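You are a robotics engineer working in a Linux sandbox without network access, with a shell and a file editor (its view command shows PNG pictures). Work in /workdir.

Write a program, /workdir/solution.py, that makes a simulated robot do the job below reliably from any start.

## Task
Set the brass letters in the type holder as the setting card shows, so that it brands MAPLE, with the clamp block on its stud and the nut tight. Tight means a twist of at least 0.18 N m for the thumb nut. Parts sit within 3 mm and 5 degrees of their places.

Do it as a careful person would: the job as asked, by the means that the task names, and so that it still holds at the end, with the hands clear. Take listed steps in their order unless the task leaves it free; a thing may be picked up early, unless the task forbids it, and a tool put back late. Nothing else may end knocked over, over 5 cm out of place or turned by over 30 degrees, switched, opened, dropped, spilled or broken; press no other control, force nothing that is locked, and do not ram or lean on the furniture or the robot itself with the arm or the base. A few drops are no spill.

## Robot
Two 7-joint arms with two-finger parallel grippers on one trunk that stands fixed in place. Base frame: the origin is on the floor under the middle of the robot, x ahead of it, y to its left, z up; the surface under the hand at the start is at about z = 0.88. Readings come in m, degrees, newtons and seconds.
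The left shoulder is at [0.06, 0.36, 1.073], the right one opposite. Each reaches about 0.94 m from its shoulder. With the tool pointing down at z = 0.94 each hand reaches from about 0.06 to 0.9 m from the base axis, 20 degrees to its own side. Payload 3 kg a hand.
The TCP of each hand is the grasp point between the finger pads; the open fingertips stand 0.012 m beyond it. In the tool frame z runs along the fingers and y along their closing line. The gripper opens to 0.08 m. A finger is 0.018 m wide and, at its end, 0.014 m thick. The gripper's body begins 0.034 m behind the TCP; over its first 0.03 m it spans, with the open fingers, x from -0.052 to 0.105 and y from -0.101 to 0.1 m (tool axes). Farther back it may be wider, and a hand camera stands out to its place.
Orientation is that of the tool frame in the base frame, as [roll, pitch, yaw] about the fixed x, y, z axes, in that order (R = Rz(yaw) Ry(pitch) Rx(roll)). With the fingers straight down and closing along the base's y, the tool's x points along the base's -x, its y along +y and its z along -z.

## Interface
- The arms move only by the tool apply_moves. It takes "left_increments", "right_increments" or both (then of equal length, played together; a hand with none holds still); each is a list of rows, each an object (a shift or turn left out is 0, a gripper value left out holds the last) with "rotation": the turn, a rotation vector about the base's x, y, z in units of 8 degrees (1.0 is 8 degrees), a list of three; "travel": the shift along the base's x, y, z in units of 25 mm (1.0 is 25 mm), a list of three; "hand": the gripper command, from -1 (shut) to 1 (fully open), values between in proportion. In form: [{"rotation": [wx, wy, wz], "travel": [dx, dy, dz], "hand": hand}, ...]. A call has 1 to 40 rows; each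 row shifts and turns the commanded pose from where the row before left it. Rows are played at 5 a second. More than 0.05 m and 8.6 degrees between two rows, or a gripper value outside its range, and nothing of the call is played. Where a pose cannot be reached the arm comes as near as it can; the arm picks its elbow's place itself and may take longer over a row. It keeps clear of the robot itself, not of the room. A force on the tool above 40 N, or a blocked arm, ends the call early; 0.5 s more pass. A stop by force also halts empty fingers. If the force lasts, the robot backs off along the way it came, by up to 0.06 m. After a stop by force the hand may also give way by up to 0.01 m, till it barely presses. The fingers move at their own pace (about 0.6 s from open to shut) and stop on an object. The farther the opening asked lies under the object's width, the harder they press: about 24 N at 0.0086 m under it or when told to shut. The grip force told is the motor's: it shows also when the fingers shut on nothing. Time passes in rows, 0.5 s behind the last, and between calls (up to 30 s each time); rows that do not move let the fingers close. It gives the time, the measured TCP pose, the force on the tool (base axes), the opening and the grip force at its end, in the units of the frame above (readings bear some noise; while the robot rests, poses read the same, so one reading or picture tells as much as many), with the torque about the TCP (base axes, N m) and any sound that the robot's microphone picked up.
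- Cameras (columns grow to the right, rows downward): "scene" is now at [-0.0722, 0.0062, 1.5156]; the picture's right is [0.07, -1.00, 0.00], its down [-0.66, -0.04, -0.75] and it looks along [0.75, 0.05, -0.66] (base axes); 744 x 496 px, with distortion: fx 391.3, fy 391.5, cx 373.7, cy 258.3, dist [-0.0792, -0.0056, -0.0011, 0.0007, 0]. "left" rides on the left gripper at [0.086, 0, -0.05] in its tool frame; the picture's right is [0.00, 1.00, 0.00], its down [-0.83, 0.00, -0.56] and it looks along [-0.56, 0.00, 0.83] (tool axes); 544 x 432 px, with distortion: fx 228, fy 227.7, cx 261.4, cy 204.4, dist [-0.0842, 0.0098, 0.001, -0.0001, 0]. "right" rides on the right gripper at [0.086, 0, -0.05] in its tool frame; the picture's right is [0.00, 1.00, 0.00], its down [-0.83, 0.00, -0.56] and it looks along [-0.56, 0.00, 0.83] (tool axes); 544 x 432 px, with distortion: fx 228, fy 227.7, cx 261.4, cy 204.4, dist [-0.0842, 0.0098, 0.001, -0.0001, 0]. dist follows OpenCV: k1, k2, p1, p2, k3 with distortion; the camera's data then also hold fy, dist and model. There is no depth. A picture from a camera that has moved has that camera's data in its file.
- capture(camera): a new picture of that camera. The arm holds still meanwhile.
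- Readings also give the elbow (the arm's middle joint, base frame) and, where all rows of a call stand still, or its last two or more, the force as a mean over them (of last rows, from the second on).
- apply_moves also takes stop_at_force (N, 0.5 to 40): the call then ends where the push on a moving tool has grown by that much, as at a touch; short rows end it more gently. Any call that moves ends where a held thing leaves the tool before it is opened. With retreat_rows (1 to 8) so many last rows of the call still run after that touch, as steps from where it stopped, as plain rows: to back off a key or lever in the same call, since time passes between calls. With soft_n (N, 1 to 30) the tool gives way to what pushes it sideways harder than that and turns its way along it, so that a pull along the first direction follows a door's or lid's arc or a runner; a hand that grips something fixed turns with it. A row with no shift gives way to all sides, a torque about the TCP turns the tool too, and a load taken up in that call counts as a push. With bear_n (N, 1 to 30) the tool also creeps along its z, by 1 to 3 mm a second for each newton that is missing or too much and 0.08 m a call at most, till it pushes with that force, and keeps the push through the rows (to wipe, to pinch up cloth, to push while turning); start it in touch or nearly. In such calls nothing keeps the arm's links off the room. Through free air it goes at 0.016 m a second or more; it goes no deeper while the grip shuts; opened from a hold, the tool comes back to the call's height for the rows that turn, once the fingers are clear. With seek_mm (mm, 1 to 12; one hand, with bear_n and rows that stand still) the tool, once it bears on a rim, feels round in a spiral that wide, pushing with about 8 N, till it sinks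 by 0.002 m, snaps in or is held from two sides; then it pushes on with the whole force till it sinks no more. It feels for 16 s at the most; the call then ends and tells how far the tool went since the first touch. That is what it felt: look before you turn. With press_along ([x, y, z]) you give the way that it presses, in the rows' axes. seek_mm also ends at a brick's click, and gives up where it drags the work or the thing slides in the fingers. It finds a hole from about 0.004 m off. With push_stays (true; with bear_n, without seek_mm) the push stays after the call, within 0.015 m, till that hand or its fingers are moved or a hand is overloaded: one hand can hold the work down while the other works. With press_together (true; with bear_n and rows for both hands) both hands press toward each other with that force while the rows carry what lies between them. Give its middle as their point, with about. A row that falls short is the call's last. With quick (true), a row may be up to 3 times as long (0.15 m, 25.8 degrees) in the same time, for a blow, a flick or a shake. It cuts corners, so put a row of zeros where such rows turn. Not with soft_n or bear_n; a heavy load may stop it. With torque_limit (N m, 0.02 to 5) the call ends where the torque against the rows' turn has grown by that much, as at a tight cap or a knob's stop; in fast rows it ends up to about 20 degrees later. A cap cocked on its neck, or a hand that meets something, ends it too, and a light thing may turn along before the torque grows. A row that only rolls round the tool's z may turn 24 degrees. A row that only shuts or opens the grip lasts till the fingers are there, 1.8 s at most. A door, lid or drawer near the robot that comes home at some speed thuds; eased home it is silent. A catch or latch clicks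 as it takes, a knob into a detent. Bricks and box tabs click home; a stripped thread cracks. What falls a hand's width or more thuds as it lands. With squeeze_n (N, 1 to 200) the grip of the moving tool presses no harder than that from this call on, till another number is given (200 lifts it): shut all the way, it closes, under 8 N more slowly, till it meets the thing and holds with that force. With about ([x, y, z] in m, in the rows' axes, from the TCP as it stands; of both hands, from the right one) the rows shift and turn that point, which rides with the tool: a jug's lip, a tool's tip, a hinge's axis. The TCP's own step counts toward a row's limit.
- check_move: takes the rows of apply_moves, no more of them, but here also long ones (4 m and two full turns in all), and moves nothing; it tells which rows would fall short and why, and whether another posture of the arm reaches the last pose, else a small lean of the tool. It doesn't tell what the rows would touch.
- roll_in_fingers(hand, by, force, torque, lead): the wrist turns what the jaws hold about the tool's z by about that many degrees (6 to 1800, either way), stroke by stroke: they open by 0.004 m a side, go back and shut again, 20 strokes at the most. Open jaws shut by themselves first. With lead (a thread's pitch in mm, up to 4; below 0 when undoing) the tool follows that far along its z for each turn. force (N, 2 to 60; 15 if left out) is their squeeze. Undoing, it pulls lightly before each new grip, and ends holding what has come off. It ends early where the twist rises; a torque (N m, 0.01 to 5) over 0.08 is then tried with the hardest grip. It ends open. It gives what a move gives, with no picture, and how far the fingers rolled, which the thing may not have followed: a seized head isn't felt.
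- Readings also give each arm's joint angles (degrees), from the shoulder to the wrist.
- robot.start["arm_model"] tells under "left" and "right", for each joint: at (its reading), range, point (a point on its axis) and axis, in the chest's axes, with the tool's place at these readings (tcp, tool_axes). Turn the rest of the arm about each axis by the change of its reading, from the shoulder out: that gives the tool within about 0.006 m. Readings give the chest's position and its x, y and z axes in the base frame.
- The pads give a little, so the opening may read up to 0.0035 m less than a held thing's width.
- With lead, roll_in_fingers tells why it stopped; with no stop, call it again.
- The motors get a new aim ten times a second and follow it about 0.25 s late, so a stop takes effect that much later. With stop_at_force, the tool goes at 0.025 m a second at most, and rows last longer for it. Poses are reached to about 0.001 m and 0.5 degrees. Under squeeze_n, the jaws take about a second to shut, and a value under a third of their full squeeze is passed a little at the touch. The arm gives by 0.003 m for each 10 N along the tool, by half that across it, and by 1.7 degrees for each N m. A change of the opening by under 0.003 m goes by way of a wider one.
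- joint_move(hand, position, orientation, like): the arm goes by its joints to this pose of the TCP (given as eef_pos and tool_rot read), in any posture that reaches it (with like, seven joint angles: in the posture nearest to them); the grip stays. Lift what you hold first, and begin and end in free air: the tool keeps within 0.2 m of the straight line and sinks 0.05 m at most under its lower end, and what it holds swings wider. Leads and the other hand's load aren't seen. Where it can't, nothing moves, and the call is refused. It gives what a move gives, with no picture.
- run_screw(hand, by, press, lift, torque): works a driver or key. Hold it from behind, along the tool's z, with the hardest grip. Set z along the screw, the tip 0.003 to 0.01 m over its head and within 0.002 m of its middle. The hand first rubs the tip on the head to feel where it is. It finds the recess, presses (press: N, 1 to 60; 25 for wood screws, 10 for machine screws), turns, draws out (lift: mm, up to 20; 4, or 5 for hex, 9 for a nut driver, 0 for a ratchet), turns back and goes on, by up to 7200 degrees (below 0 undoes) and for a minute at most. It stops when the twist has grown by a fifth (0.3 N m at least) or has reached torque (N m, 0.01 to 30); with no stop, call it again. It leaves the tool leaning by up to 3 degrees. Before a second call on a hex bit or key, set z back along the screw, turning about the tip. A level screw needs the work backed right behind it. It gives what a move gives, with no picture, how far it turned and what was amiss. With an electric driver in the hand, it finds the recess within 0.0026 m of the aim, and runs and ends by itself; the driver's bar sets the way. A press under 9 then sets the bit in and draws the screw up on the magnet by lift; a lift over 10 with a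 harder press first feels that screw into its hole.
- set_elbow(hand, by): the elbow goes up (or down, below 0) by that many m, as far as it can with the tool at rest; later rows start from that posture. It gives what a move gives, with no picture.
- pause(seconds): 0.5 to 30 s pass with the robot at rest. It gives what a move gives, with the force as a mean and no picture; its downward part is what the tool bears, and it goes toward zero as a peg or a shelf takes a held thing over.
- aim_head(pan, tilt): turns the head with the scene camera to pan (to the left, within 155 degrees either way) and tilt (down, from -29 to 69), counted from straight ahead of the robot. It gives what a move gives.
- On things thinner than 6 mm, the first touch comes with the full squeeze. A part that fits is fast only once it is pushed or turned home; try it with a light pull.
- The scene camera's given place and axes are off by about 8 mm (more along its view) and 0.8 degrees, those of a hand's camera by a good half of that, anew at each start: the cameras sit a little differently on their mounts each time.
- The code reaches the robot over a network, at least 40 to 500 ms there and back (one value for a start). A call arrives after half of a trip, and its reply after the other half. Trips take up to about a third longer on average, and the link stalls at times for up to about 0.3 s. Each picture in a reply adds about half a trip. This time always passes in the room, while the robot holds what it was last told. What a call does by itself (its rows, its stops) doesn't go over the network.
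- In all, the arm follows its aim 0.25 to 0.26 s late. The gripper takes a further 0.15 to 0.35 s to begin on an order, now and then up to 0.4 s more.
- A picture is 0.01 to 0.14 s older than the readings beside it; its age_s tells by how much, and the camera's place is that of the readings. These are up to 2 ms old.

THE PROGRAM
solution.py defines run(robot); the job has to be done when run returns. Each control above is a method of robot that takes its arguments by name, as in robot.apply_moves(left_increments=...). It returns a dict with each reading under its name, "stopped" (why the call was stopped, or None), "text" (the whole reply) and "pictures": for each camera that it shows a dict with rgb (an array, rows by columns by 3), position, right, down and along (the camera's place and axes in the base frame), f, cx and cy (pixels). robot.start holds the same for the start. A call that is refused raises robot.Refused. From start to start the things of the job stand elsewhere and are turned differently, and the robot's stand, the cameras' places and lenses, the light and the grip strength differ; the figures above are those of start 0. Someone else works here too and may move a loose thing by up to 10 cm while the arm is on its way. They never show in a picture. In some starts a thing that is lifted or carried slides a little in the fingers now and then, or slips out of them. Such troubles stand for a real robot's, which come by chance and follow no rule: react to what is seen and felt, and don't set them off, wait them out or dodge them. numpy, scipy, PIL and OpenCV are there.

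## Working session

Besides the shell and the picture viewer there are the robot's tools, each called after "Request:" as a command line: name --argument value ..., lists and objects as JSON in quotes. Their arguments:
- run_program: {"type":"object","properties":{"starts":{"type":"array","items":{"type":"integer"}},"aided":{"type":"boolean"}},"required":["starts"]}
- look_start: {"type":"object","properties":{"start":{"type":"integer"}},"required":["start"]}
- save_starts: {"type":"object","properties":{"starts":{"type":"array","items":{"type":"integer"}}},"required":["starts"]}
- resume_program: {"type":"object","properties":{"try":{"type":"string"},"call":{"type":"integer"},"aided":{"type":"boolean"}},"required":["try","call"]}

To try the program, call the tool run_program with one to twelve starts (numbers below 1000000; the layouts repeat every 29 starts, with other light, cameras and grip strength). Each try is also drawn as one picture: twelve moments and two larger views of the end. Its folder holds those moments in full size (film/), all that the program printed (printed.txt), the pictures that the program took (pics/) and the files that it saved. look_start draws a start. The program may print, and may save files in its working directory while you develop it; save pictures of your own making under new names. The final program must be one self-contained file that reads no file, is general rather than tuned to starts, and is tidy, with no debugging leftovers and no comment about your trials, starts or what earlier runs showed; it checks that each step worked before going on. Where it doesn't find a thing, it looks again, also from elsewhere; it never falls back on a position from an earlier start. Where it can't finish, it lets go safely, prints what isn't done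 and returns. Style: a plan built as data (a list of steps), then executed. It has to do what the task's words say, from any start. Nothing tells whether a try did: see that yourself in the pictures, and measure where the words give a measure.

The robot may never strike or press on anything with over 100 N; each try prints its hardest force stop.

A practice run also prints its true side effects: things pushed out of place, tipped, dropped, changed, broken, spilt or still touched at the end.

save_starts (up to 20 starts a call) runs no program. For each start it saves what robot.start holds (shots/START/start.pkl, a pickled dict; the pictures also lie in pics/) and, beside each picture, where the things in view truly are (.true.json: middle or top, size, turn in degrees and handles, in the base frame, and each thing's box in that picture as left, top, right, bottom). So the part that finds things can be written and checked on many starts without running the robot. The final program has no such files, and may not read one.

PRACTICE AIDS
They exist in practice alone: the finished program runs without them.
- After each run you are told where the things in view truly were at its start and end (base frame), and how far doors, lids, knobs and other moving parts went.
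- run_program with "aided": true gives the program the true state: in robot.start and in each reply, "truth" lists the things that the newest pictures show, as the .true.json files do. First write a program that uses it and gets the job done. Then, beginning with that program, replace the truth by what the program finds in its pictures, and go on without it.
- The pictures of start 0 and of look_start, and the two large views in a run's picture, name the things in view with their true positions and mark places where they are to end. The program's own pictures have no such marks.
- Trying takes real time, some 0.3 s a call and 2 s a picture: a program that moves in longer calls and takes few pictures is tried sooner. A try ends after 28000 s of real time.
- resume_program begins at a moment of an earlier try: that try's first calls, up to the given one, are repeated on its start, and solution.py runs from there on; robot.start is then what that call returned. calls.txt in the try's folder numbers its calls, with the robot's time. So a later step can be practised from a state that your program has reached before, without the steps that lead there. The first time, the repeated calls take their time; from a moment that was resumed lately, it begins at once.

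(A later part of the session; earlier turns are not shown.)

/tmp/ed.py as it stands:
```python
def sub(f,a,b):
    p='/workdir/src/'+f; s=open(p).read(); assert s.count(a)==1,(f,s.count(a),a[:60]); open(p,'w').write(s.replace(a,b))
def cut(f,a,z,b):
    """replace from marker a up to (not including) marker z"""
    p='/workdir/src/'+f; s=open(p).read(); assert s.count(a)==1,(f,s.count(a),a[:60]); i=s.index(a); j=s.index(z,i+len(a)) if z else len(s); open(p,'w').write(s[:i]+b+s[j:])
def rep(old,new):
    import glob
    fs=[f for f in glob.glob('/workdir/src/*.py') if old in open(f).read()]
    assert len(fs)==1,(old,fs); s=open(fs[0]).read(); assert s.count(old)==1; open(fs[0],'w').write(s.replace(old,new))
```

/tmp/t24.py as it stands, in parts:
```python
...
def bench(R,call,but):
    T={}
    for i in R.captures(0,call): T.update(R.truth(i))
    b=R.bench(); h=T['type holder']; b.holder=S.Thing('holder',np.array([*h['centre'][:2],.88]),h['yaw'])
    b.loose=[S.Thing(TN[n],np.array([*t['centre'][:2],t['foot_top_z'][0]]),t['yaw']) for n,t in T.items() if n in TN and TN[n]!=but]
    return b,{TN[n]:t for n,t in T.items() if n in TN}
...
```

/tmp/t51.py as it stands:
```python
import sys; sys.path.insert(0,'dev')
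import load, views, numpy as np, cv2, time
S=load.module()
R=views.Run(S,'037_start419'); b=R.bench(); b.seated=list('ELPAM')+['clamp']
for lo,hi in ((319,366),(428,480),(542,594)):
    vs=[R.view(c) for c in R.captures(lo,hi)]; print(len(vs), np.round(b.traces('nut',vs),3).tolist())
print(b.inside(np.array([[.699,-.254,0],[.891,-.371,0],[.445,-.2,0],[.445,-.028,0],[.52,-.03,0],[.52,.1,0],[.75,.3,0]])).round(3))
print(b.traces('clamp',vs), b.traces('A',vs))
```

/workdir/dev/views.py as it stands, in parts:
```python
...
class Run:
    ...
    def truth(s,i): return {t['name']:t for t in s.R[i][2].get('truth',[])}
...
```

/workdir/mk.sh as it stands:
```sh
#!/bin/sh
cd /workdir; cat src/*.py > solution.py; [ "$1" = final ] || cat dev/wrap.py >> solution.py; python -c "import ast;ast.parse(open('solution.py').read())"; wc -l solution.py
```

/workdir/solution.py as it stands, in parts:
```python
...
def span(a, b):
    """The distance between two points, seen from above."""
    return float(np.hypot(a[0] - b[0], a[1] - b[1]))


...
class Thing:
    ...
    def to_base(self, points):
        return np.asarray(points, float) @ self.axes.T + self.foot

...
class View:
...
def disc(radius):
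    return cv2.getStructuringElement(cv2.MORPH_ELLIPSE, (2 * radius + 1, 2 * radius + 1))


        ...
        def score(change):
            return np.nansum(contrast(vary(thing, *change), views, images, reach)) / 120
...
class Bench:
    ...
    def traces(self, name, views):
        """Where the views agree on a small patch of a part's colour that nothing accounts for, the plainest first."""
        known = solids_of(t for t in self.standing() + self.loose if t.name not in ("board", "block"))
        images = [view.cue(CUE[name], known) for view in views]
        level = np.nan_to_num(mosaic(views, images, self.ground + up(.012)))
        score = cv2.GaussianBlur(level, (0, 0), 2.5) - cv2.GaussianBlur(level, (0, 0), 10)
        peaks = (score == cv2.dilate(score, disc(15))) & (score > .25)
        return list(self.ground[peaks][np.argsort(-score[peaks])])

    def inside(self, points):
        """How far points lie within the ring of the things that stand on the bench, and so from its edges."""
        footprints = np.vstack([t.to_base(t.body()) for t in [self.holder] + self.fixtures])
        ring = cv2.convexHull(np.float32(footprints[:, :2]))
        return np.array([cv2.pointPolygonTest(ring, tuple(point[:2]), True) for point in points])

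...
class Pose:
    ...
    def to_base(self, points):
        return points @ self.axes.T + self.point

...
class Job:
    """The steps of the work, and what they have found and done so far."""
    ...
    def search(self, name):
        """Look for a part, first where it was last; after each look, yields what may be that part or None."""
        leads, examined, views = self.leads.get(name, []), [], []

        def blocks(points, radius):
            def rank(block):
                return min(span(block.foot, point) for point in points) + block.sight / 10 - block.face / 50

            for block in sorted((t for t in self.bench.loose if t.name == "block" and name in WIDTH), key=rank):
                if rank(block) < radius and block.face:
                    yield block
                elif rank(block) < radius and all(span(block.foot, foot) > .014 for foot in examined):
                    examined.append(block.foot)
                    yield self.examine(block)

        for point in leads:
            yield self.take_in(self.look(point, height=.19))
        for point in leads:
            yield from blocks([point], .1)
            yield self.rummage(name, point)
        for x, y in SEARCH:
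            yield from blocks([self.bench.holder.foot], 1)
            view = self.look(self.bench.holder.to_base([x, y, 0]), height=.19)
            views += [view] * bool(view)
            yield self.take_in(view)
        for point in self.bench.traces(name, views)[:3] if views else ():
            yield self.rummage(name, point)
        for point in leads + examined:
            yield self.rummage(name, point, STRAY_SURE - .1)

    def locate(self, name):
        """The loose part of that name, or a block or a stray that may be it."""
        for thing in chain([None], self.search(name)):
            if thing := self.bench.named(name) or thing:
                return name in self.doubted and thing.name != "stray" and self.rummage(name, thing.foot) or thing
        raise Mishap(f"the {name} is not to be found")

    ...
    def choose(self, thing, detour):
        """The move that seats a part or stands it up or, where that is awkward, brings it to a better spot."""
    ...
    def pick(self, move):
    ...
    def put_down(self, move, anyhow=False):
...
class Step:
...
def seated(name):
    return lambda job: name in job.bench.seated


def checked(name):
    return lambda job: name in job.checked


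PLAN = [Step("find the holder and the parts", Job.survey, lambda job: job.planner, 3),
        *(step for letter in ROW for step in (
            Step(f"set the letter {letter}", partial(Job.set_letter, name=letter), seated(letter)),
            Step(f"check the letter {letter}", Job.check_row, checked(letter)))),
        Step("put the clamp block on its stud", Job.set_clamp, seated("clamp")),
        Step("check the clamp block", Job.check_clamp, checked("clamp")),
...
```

```bash
cd /workdir; cat > /tmp/e62.py <<'E'
import sys; sys.path.insert(0,'/tmp')
from ed import *
rep('''        peaks = (score == cv2.dilate(score, disc(15))) & (score > .25)
        points = self.ground[peaks][np.argsort(-score[peaks])]
        return list(points[self.inside(points) > -.06])
''','''        points = self.ground[(score == cv2.dilate(score, disc(15))) & (score > .25)]
        return sorted(points[self.inside(points) > -.06], key=partial(span, self.holder.foot))
''')
rep("that nothing accounts for, the plainest first.","that nothing accounts for, the nearest first.")
rep("self.bench.traces(name, views)[:3] if views else ()","self.bench.traces(name, views)[:4] if views else ()")
E
python /tmp/e62.py; python /tmp/t51.py; ./mk.sh; cat > dev/rim.py <<'E'

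# ---- practice: stand the nut on its rim and lose track of it
def _hide(job):
    job.wanted = 'nut'
    move = job.choose(replace(job.locate("nut"), name="stray", face=True), 99)
    job.pick(move); job.put_down(move)
    foot = move.result.foot
    far = max((job.bench.holder.to_base([x, .03, 0]) for x in (-.13, .13)), key=lambda p: span(p, foot))
    job.bench.loose = [t for t in job.bench.loose if t.name != 'nut']; job.leads['nut'] = [far]; job.doubted.add('nut')
    print('hidden at', foot.round(3), 'lead', far.round(3), job.robot.truth['thumb nut'].get('tilt'), job.robot.n)
    job.checked.add('hid')
PLAN[:] = [PLAN[0], PLAN[11], PLAN[12], Step('hide', _hide, checked('hid'), 3), Step('nut', Job.set_nut, seated('nut'), 3)]
E
cat dev/rim.py >> solution.py
```

```text
12 [[0.699, -0.254, 0.88], [0.891, -0.371, 0.88]]
13 [[0.695, -0.258, 0.88], [0.893, -0.371, 0.88]]
13 [[0.695, -0.258, 0.88], [0.893, -0.371, 0.88]]
[ 0.146 -0.047 -0.091 -0.105 -0.03  -0.04  -0.069]
[array([ 0.8171, -0.0845,  0.88  ]), array([ 0.5131, -0.2865,  0.88  ])] [array([0.7191, 0.0295, 0.88  ]), array([ 0.7191, -0.1125,  0.88  ]), array([0.7891, 0.0095, 0.88  ]), array([0.8071, 0.0795, 0.88  ])]
2094 solution.py
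```

Request:
run_program --starts '[419,418,416,414,402]' --aided true

```text
start 419: the program ran to its end; ended at 923 s after 456 calls; force stops 0; side effects: none; picture: runs/039_start419/film.png
truly, at the start (base frame, m): letter e type middle [0.718, -0.01, 0.901], turned -62.0 degrees; letter l type middle [0.702, -0.078, 0.901], turned -179.0 degrees; letter p type middle [0.656, -0.152, 0.893], turned -173.0 degrees; letter a type middle [0.683, -0.227, 0.893], turned -89.0 degrees; letter m type middle [0.67, -0.009, 0.893], turned -89.0 degrees; clamp block middle [0.554, -0.203, 0.886], turned 91.0 degrees; thumb nut middle [0.599, -0.156, 0.887], turned -79.0 degrees; vice jaw middle [0.539, -0.35, 0.95], slid to 0.0 (shut 0.0, open 0.08); vice screw bar middle [0.465, -0.35, 0.926], turned to 0.0 degrees (shut 0.0, open 200.0); setting card middle [0.628, 0.208, 0.922], turned -81.0 degrees; letter s type middle [0.72, -0.113, 0.901], turned -88.0 degrees; type holder middle [0.605, -0.03, 0.903], turned -90.0 degrees; letter h type middle [0.72, 0.031, 0.901], turned -92.0 degrees; type board middle [0.72, -0.065, 0.884], turned -90.0 degrees; bare ash butter board middle [0.865, 0.195, 0.886], turned 0.0 degrees; pasteboard care card middle [0.805, -0.35, 0.88], turned -86.0 degrees
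truly, at the end (base frame, m): letter e type middle [0.718, -0.01, 0.901], turned -62.0 degrees; letter l type middle [0.702, -0.078, 0.901], turned -179.0 degrees; letter p type middle [0.656, -0.152, 0.893], turned -173.0 degrees; letter a type middle [0.683, -0.227, 0.893], turned -89.0 degrees; letter m type middle [0.67, -0.009, 0.893], turned -89.0 degrees; clamp block middle [0.606, -0.074, 0.908], turned -90.0 degrees; thumb nut middle [0.606, -0.083, 0.926], turned 83.0 degrees; vice screw bar middle [0.465, -0.35, 0.926], turned to 0.0 degrees (shut 0.0, open 200.0); vice jaw middle [0.539, -0.35, 0.95], slid to 0.0 (shut 0.0, open 0.08)
truly, parts that move: vice jaw slides from 0 (shut) to 80 (open) mm: 0 at the start, 0 to 0 on the way, 0 at the end; vice screw bar turns from 0 (shut) to 200 (open) degrees: 0 at the start, 0 to 0 on the way, 0 at the end; bench scale tare button slides from 0 (shut) to 2 (open) mm: -0 at the start, -0 to -0 on the way, -0 at the end; abrasives drawer slides from 0 (shut) to 330 (open) mm: 0 at the start, 0 to 0 on the way, 0 at the end; wax drawer slides from 0 (shut) to 330 (open) mm: 0 at the start, 0 to 0 on the way, 0 at the end
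Hitch: the clamp has left the fingers.
Hitch: the clamp has left the fingers.
Hitch: the clamp is not where it was.
held 172 clamp [-0.1  0.   1.6] tilt 4
hidden at [ 0.605 -0.158  0.88 ] lead [0.636 0.1   0.88 ] 90 206
Hitch: the fingers did not get hold of the stray.
Done.
nut yaw 4
last seen E[46,112,-14] L[98,96,-14] P[156,50,-22] A[212,77,-22] M[-27,64,-22] clamp[1,0,0] nut[1,0,5]
calls 456 clock 923 cpu 234

start 418: the program ran to its end; ended at 566 s after 260 calls; force stops 0; side effects: none; picture: runs/039_start418/film.png
truly, at the start (base frame, m): letter e type middle [0.548, 0.137, 0.893], turned 96.0 degrees; letter l type middle [0.543, -0.168, 0.893], turned -121.0 degrees; letter p type middle [0.57, 0.082, 0.893], turned 138.0 degrees; letter a type middle [0.447, -0.106, 0.893], turned -111.0 degrees; letter m type middle [0.493, -0.093, 0.893], turned 12.0 degrees; clamp block middle [0.48, -0.158, 0.886], turned 149.0 degrees; thumb nut middle [0.437, -0.035, 0.887], turned -158.0 degrees; vice jaw middle [0.44, -0.3, 0.95], slid to 0.0 (shut 0.0, open 0.08); letter s type middle [0.62, -0.063, 0.901], turned -88.0 degrees; setting card middle [0.562, 0.261, 0.922], turned -58.0 degrees; bench scale tare button middle [0.734, -0.155, 0.899], slid to -0.0 (shut 0.0, open 0.002); type board middle [0.62, -0.015, 0.884], turned -90.0 degrees; vice screw bar middle [0.365, -0.3, 0.926], turned to 0.0 degrees (shut 0.0, open 200.0); pasteboard care card middle [0.705, -0.3, 0.88], turned -86.0 degrees; type holder middle [0.505, 0.02, 0.903], turned -90.0 degrees; letter h type middle [0.62, 0.081, 0.901], turned -92.0 degrees
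truly, at the end (base frame, m): letter e type middle [0.548, 0.137, 0.893], turned 96.0 degrees; letter l type middle [0.543, -0.168, 0.893], turned -121.0 degrees; letter p type middle [0.57, 0.082, 0.893], turned 138.0 degrees; letter a type middle [0.447, -0.106, 0.893], turned -111.0 degrees; letter m type middle [0.493, -0.093, 0.893], turned 12.0 degrees; clamp block middle [0.505, -0.023, 0.908], turned -90.0 degrees; thumb nut middle [0.506, -0.033, 0.926], turned -8.0 degrees; vice screw bar middle [0.365, -0.3, 0.926], turned to 0.0 degrees (shut 0.0, open 200.0); vice jaw middle [0.44, -0.3, 0.95], slid to 0.0 (shut 0.0, open 0.08)
truly, parts that move: vice jaw slides from 0 (shut) to 80 (open) mm: 0 at the start, 0 to 0 on the way, 0 at the end; bench scale tare button slides from 0 (shut) to 2 (open) mm: -0 at the start, -0 to -0 on the way, -0 at the end; vice screw bar turns from 0 (shut) to 200 (open) degrees: 0 at the start, 0 to 0 on the way, 0 at the end; abrasives drawer slides from 0 (shut) to 330 (open) mm: 0 at the start, 0 to 0 on the way, 0 at the end; wax drawer slides from 0 (shut) to 330 (open) mm: 0 at the start, 0 to 0 on the way, 0 at the end
hidden at [0.493 0.156 0.88 ] lead [ 0.536 -0.11   0.88 ] 90 111
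Done.
nut yaw 4
last seen E[-52,43,-22] L[238,38,-22] P[-28,65,-22] A[142,-58,-22] M[107,-12,-22] clamp[0,0,0] nut[1,1,5]
calls 260 clock 566 cpu 134

start 416: the program ran to its end; ended at 540 s after 241 calls; force stops 0; side effects: none; picture: runs/039_start416/film.png
truly, at the start (base frame, m): letter e type middle [0.437, -0.06, 0.893], turned 141.0 degrees; letter l type middle [0.666, 0.092, 0.893], turned -110.0 degrees; letter p type middle [0.503, 0.304, 0.893], turned -80.0 degrees; letter a type middle [0.557, -0.078, 0.893], turned -103.0 degrees; letter m type middle [0.55, -0.026, 0.893], turned -179.0 degrees; clamp block middle [0.49, -0.056, 0.886], turned -74.0 degrees; thumb nut middle [0.466, 0.003, 0.887], turned -26.0 degrees; setting card middle [0.604, 0.366, 0.922], turned -72.0 degrees; vice jaw middle [0.44, -0.2, 0.95], slid to 0.0 (shut 0.0, open 0.08); letter h type middle [0.62, 0.181, 0.901], turned -92.0 degrees; bare ash butter board middle [0.765, 0.345, 0.886], turned 0.0 degrees; bench scale tare button middle [0.734, -0.055, 0.899], slid to -0.0 (shut 0.0, open 0.002); pasteboard care card middle [0.705, -0.2, 0.88], turned -86.0 degrees; letter s type middle [0.62, 0.037, 0.901], turned -88.0 degrees; type holder middle [0.505, 0.12, 0.903], turned -90.0 degrees; vice screw bar middle [0.365, -0.2, 0.926], turned to 0.0 degrees (shut 0.0, open 200.0)
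truly, at the end (base frame, m): letter e type middle [0.437, -0.06, 0.893], turned 141.0 degrees; letter l type middle [0.666, 0.092, 0.893], turned -110.0 degrees; letter p type middle [0.503, 0.304, 0.893], turned -80.0 degrees; letter a type middle [0.557, -0.078, 0.893], turned -103.0 degrees; letter m type middle [0.55, -0.026, 0.893], turned -179.0 degrees; clamp block middle [0.507, 0.077, 0.908], turned -89.0 degrees; thumb nut middle [0.507, 0.067, 0.926], turned -5.0 degrees
truly, parts that move: vice jaw slides from 0 (shut) to 80 (open) mm: 0 at the start, 0 to 0 on the way, 0 at the end; bench scale tare button slides from 0 (shut) to 2 (open) mm: -0 at the start, -0 to -0 on the way, -0 at the end; vice screw bar turns from 0 (shut) to 200 (open) degrees: 0 at the start, 0 to 0 on the way, 0 at the end; wax drawer slides from 0 (shut) to 330 (open) mm: 0 at the start, 0 to 0 on the way, 0 at the end; abrasives drawer slides from 0 (shut) to 330 (open) mm: 0 at the start, 0 to 0 on the way, 0 at the end
hidden at [ 0.481 -0.008  0.88 ] lead [0.536 0.251 0.88 ] 90 89
Done.
nut yaw 4
last seen E[244,-73,-22] L[81,158,-22] P[-150,-1,-22] A[214,47,-22] M[141,40,-22] clamp[0,-1,0] nut[0,-1,5]
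calls 241 clock 539 cpu 127

start 414: the program ran to its end; ended at 840 s after 355 calls; force stops 0; side effects: none; picture: runs/039_start414/film.png
truly, at the start (base frame, m): letter e type middle [0.765, 0.129, 0.901], turned -109.0 degrees; letter l type middle [0.814, -0.115, 0.893], turned -118.0 degrees; letter p type middle [0.725, 0.069, 0.893], turned -102.0 degrees; letter a type middle [0.787, -0.022, 0.901], turned -157.0 degrees; letter m type middle [0.719, -0.012, 0.893], turned -110.0 degrees; clamp block middle [0.705, -0.111, 0.886], turned -156.0 degrees; thumb nut middle [0.628, -0.129, 0.887], turned -6.0 degrees; setting card middle [0.663, 0.236, 0.922], turned -93.0 degrees; vice jaw middle [0.59, -0.3, 0.95], slid to 0.0 (shut 0.0, open 0.08); vice screw bar middle [0.515, -0.3, 0.926], turned to 0.0 degrees (shut 0.0, open 200.0); type holder middle [0.655, 0.02, 0.903], turned -90.0 degrees; letter h type middle [0.776, 0.072, 0.901], turned -93.0 degrees; type board middle [0.774, -0.024, 0.884], turned -91.0 degrees; bare ash butter board middle [0.915, 0.245, 0.886], turned 0.0 degrees; letter s type middle [0.773, -0.072, 0.901], turned -89.0 degrees; abrasives drawer middle [0.766, 0.273, 0.723], slid to 0.0 (shut 0.0, open 0.33)
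truly, at the end (base frame, m): letter e type middle [0.765, 0.129, 0.901], turned -109.0 degrees; letter l type middle [0.814, -0.115, 0.893], turned -118.0 degrees; letter p type middle [0.725, 0.069, 0.893], turned -102.0 degrees; letter a type middle [0.787, -0.022, 0.901], turned -157.0 degrees; letter m type middle [0.719, -0.012, 0.893], turned -110.0 degrees; clamp block middle [0.651, -0.027, 0.908], turned -92.0 degrees; thumb nut middle [0.65, -0.037, 0.926], turned 143.0 degrees; vice screw bar middle [0.515, -0.3, 0.926], turned to 0.0 degrees (shut 0.0, open 200.0)
truly, parts that move: vice jaw slides from 0 (shut) to 80 (open) mm: 0 at the start, 0 to 0 on the way, 0 at the end; vice screw bar turns from 0 (shut) to 200 (open) degrees: 0 at the start, 0 to 0 on the way, 0 at the end; abrasives drawer slides from 0 (shut) to 330 (open) mm: 0 at the start, 0 to 0 on the way, 0 at the end; bench scale tare button slides from 0 (shut) to 2 (open) mm: -0 at the start, -0 to -0 on the way, -0 at the end; wax drawer slides from 0 (shut) to 330 (open) mm: 0 at the start, 0 to 0 on the way, 0 at the end
Hitch: the clamp does not go in.
hidden at [ 0.644 -0.108  0.88 ] lead [0.686 0.146 0.88 ] 90 127
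Done.
nut yaw 4
last seen E[-51,109,-14] L[175,167,-22] P[-22,71,-22] A[49,136,-14] M[20,68,-22] clamp[0,1,0] nut[1,0,5]
calls 355 clock 840 cpu 190

start 402: the program ran to its end; ended at 631 s after 299 calls; force stops 0; side effects: none; picture: runs/039_start402/film.png
truly, at the start (base frame, m): letter e type middle [0.697, 0.235, 0.901], turned -19.0 degrees; letter l type middle [0.539, -0.052, 0.893], turned -126.0 degrees; letter p type middle [0.669, 0.113, 0.893], turned -79.0 degrees; letter a type middle [0.628, -0.072, 0.893], turned 47.0 degrees; letter m type middle [0.768, 0.221, 0.893], turned 21.0 degrees; clamp block middle [0.571, 0.003, 0.886], turned -9.0 degrees; thumb nut middle [0.537, 0.1, 0.887], turned -91.0 degrees; vice jaw middle [0.54, -0.2, 0.95], slid to 0.0 (shut 0.0, open 0.08); letter s type middle [0.72, 0.037, 0.901], turned -88.0 degrees; setting card middle [0.68, 0.374, 0.922], turned -76.0 degrees; vice screw bar middle [0.465, -0.2, 0.926], turned to 0.0 degrees (shut 0.0, open 200.0); type holder middle [0.605, 0.12, 0.903], turned -90.0 degrees; type board middle [0.72, 0.085, 0.884], turned -90.0 degrees; bench scale tare button middle [0.834, -0.055, 0.899], slid to -0.0 (shut 0.0, open 0.002); letter h type middle [0.72, 0.181, 0.901], turned -92.0 degrees; pasteboard care card middle [0.805, -0.2, 0.88], turned -86.0 degrees
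truly, at the end (base frame, m): letter e type middle [0.697, 0.235, 0.901], turned -19.0 degrees; letter l type middle [0.539, -0.052, 0.893], turned -126.0 degrees; letter p type middle [0.669, 0.113, 0.893], turned -79.0 degrees; letter a type middle [0.628, -0.072, 0.893], turned 47.0 degrees; letter m type middle [0.768, 0.221, 0.893], turned 21.0 degrees; clamp block middle [0.605, 0.076, 0.908], turned -90.0 degrees; thumb nut middle [0.605, 0.066, 0.926], turned 28.0 degrees
truly, parts that move: vice jaw slides from 0 (shut) to 80 (open) mm: 0 at the start, 0 to 0 on the way, 0 at the end; vice screw bar turns from 0 (shut) to 200 (open) degrees: 0 at the start, 0 to 0 on the way, 0 at the end; bench scale tare button slides from 0 (shut) to 2 (open) mm: -0 at the start, -0 to -0 on the way, -0 at the end; wax drawer slides from 0 (shut) to 330 (open) mm: 0 at the start, 0 to 0 on the way, 0 at the end; abrasives drawer slides from 0 (shut) to 330 (open) mm: 0 at the start, 0 to 0 on the way, 0 at the end
hidden at [0.593 0.256 0.88 ] lead [ 0.635 -0.01   0.88 ] 90 88
Hitch: the fingers did not get hold of the stray.
Done.
nut yaw 4
last seen E[-50,92,-14] L[221,-66,-22] P[40,64,-22] A[206,23,-22] M[-108,163,-22] clamp[0,0,0] nut[0,0,5]
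calls 299 clock 631 cpu 162
```

```bash
cd /workdir; ./mk.sh final; cp solution.py /tmp/final_v2.py; awk 'length>120{print FILENAME": "FNR": "length}' solution.py; grep -n "truth\|pickle\|open(\|print(\|_DROPS\|start [0-9]\|trial" solution.py; python -m pyflakes solution.py 2>&1 | head; md5sum solution.py; for s in 419 418 416 414 402; do echo $s; grep "rummage" runs/039_start$s/trace.txt | cut -c1-150 | tail -12; done
```

```text
1982 solution.py
1968:        print(f"Hitch: {trouble}.")
1982:    print("Not done: " + "; ".join(step.aim for step in steps) + "." if steps else "Done.")
python3.13: No module named pyflakes
5ca0e529dcf07820fadd8509d5cd1b8e  solution.py
419
 98  195 > rummage clamp [0.545, -0.1763, 0.88]
110  212 < rummage clamp[0.545, -0.1763, 0.88] 58.5 s0.80/0.19
125  242 > rummage clamp [0.5627, -0.2002, 0.88]
137  258 < rummage clamp[0.5627, -0.2002, 0.88] 62.6 s0.85/0.19
210  394 > rummage nut [0.6358, 0.1, 0.88]
272  523 > rummage nut [0.6049, -0.1603, 0.88]
285  548 < rummage stray[0.603, -0.161, 0.8796] 121.5 s0.00/1.00 [26.4 25.  18.9] face=False
304  587 > rummage nut [0.6358, 0.1, 0.88]
368  732 > rummage nut [0.6069, -0.1663, 0.88]
381  757 < rummage stray[0.6061, -0.1644, 0.8802] -148.5 s0.00/1.00 [14.4 24.8 25.2] face=True
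400  812 > rummage nut [0.563, 0.0941, 0.88]
412  831 < rummage nut[0.563, 0.0941, 0.88] -1.1 s0.63/0.16
418
115  247 > rummage nut [0.5359, -0.11, 0.88]
176  374 > rummage nut [0.4895, 0.1636, 0.88]
188  397 < rummage stray[0.4896, 0.1669, 0.8805] 177.4 s0.00/1.00 [14.9 24.8 25.4] face=True
206  448 > rummage nut [0.4799, 0.1806, 0.88]
218  469 < rummage nut[0.4799, 0.1806, 0.88] -7.3 s0.47/0.16
416
 93  209 > rummage nut [0.536, 0.2505, 0.88]
148  336 > rummage nut [0.481, -0.0082, 0.88]
160  361 < rummage stray[0.4788, -0.0058, 0.8797] 160.0 s0.00/1.00 [14.5 24.8 25.2] face=True
179  408 > rummage nut [0.4577, -0.0074, 0.88]
192  431 < rummage nut[0.4577, -0.0074, 0.88] -8.1 s0.68/0.16
414
131  295 > rummage nut [0.6858, 0.1457, 0.88]
200  490 > rummage nut [0.6415, -0.1085, 0.88]
212  514 < rummage stray[0.6375, -0.1059, 0.8808] 23.0 s0.00/1.00 [26.5 25.  19.2] face=False
236  568 > rummage nut [0.6075, -0.1085, 0.88]
248  591 < rummage stray[0.6087, -0.1114, 0.88] 13.0 s0.00/1.00 [26.6 24.9 18.9] face=False
270  644 > rummage nut [0.6075, -0.1085, 0.88]
282  665 < rummage stray[0.6088, -0.1059, 0.8794] 143.3 s0.00/1.00 [14.5 24.9 25.2] face=True
300  719 > rummage nut [0.6062, -0.1069, 0.88]
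312  742 < rummage nut[0.6062, -0.1069, 0.88] 6.6 s0.83/0.19
402
 92  202 > rummage nut [0.6346, -0.0104, 0.88]
149  314 > rummage nut [0.5914, 0.2599, 0.88]
161  336 < rummage stray[0.5886, 0.2598, 0.8794] 10.9 s0.00/1.00 [26.8 25.  21.2] face=False
185  384 > rummage nut [0.5934, 0.2559, 0.88]
197  404 < rummage stray[0.595, 0.256, 0.8811] -70.1 s0.00/1.00 [25.8 24.7 15.9] face=False
213  437 > rummage nut [0.5934, 0.2559, 0.88]
225  456 < rummage stray[0.5985, 0.2443, 0.8804] -162.8 s0.00/1.00 [14.7 24.9 25.2] face=True
246  514 > rummage nut [0.5651, -0.0071, 0.88]
258  533 < rummage nut[0.5651, -0.0071, 0.88] -7.7 s0.68/0.16
```

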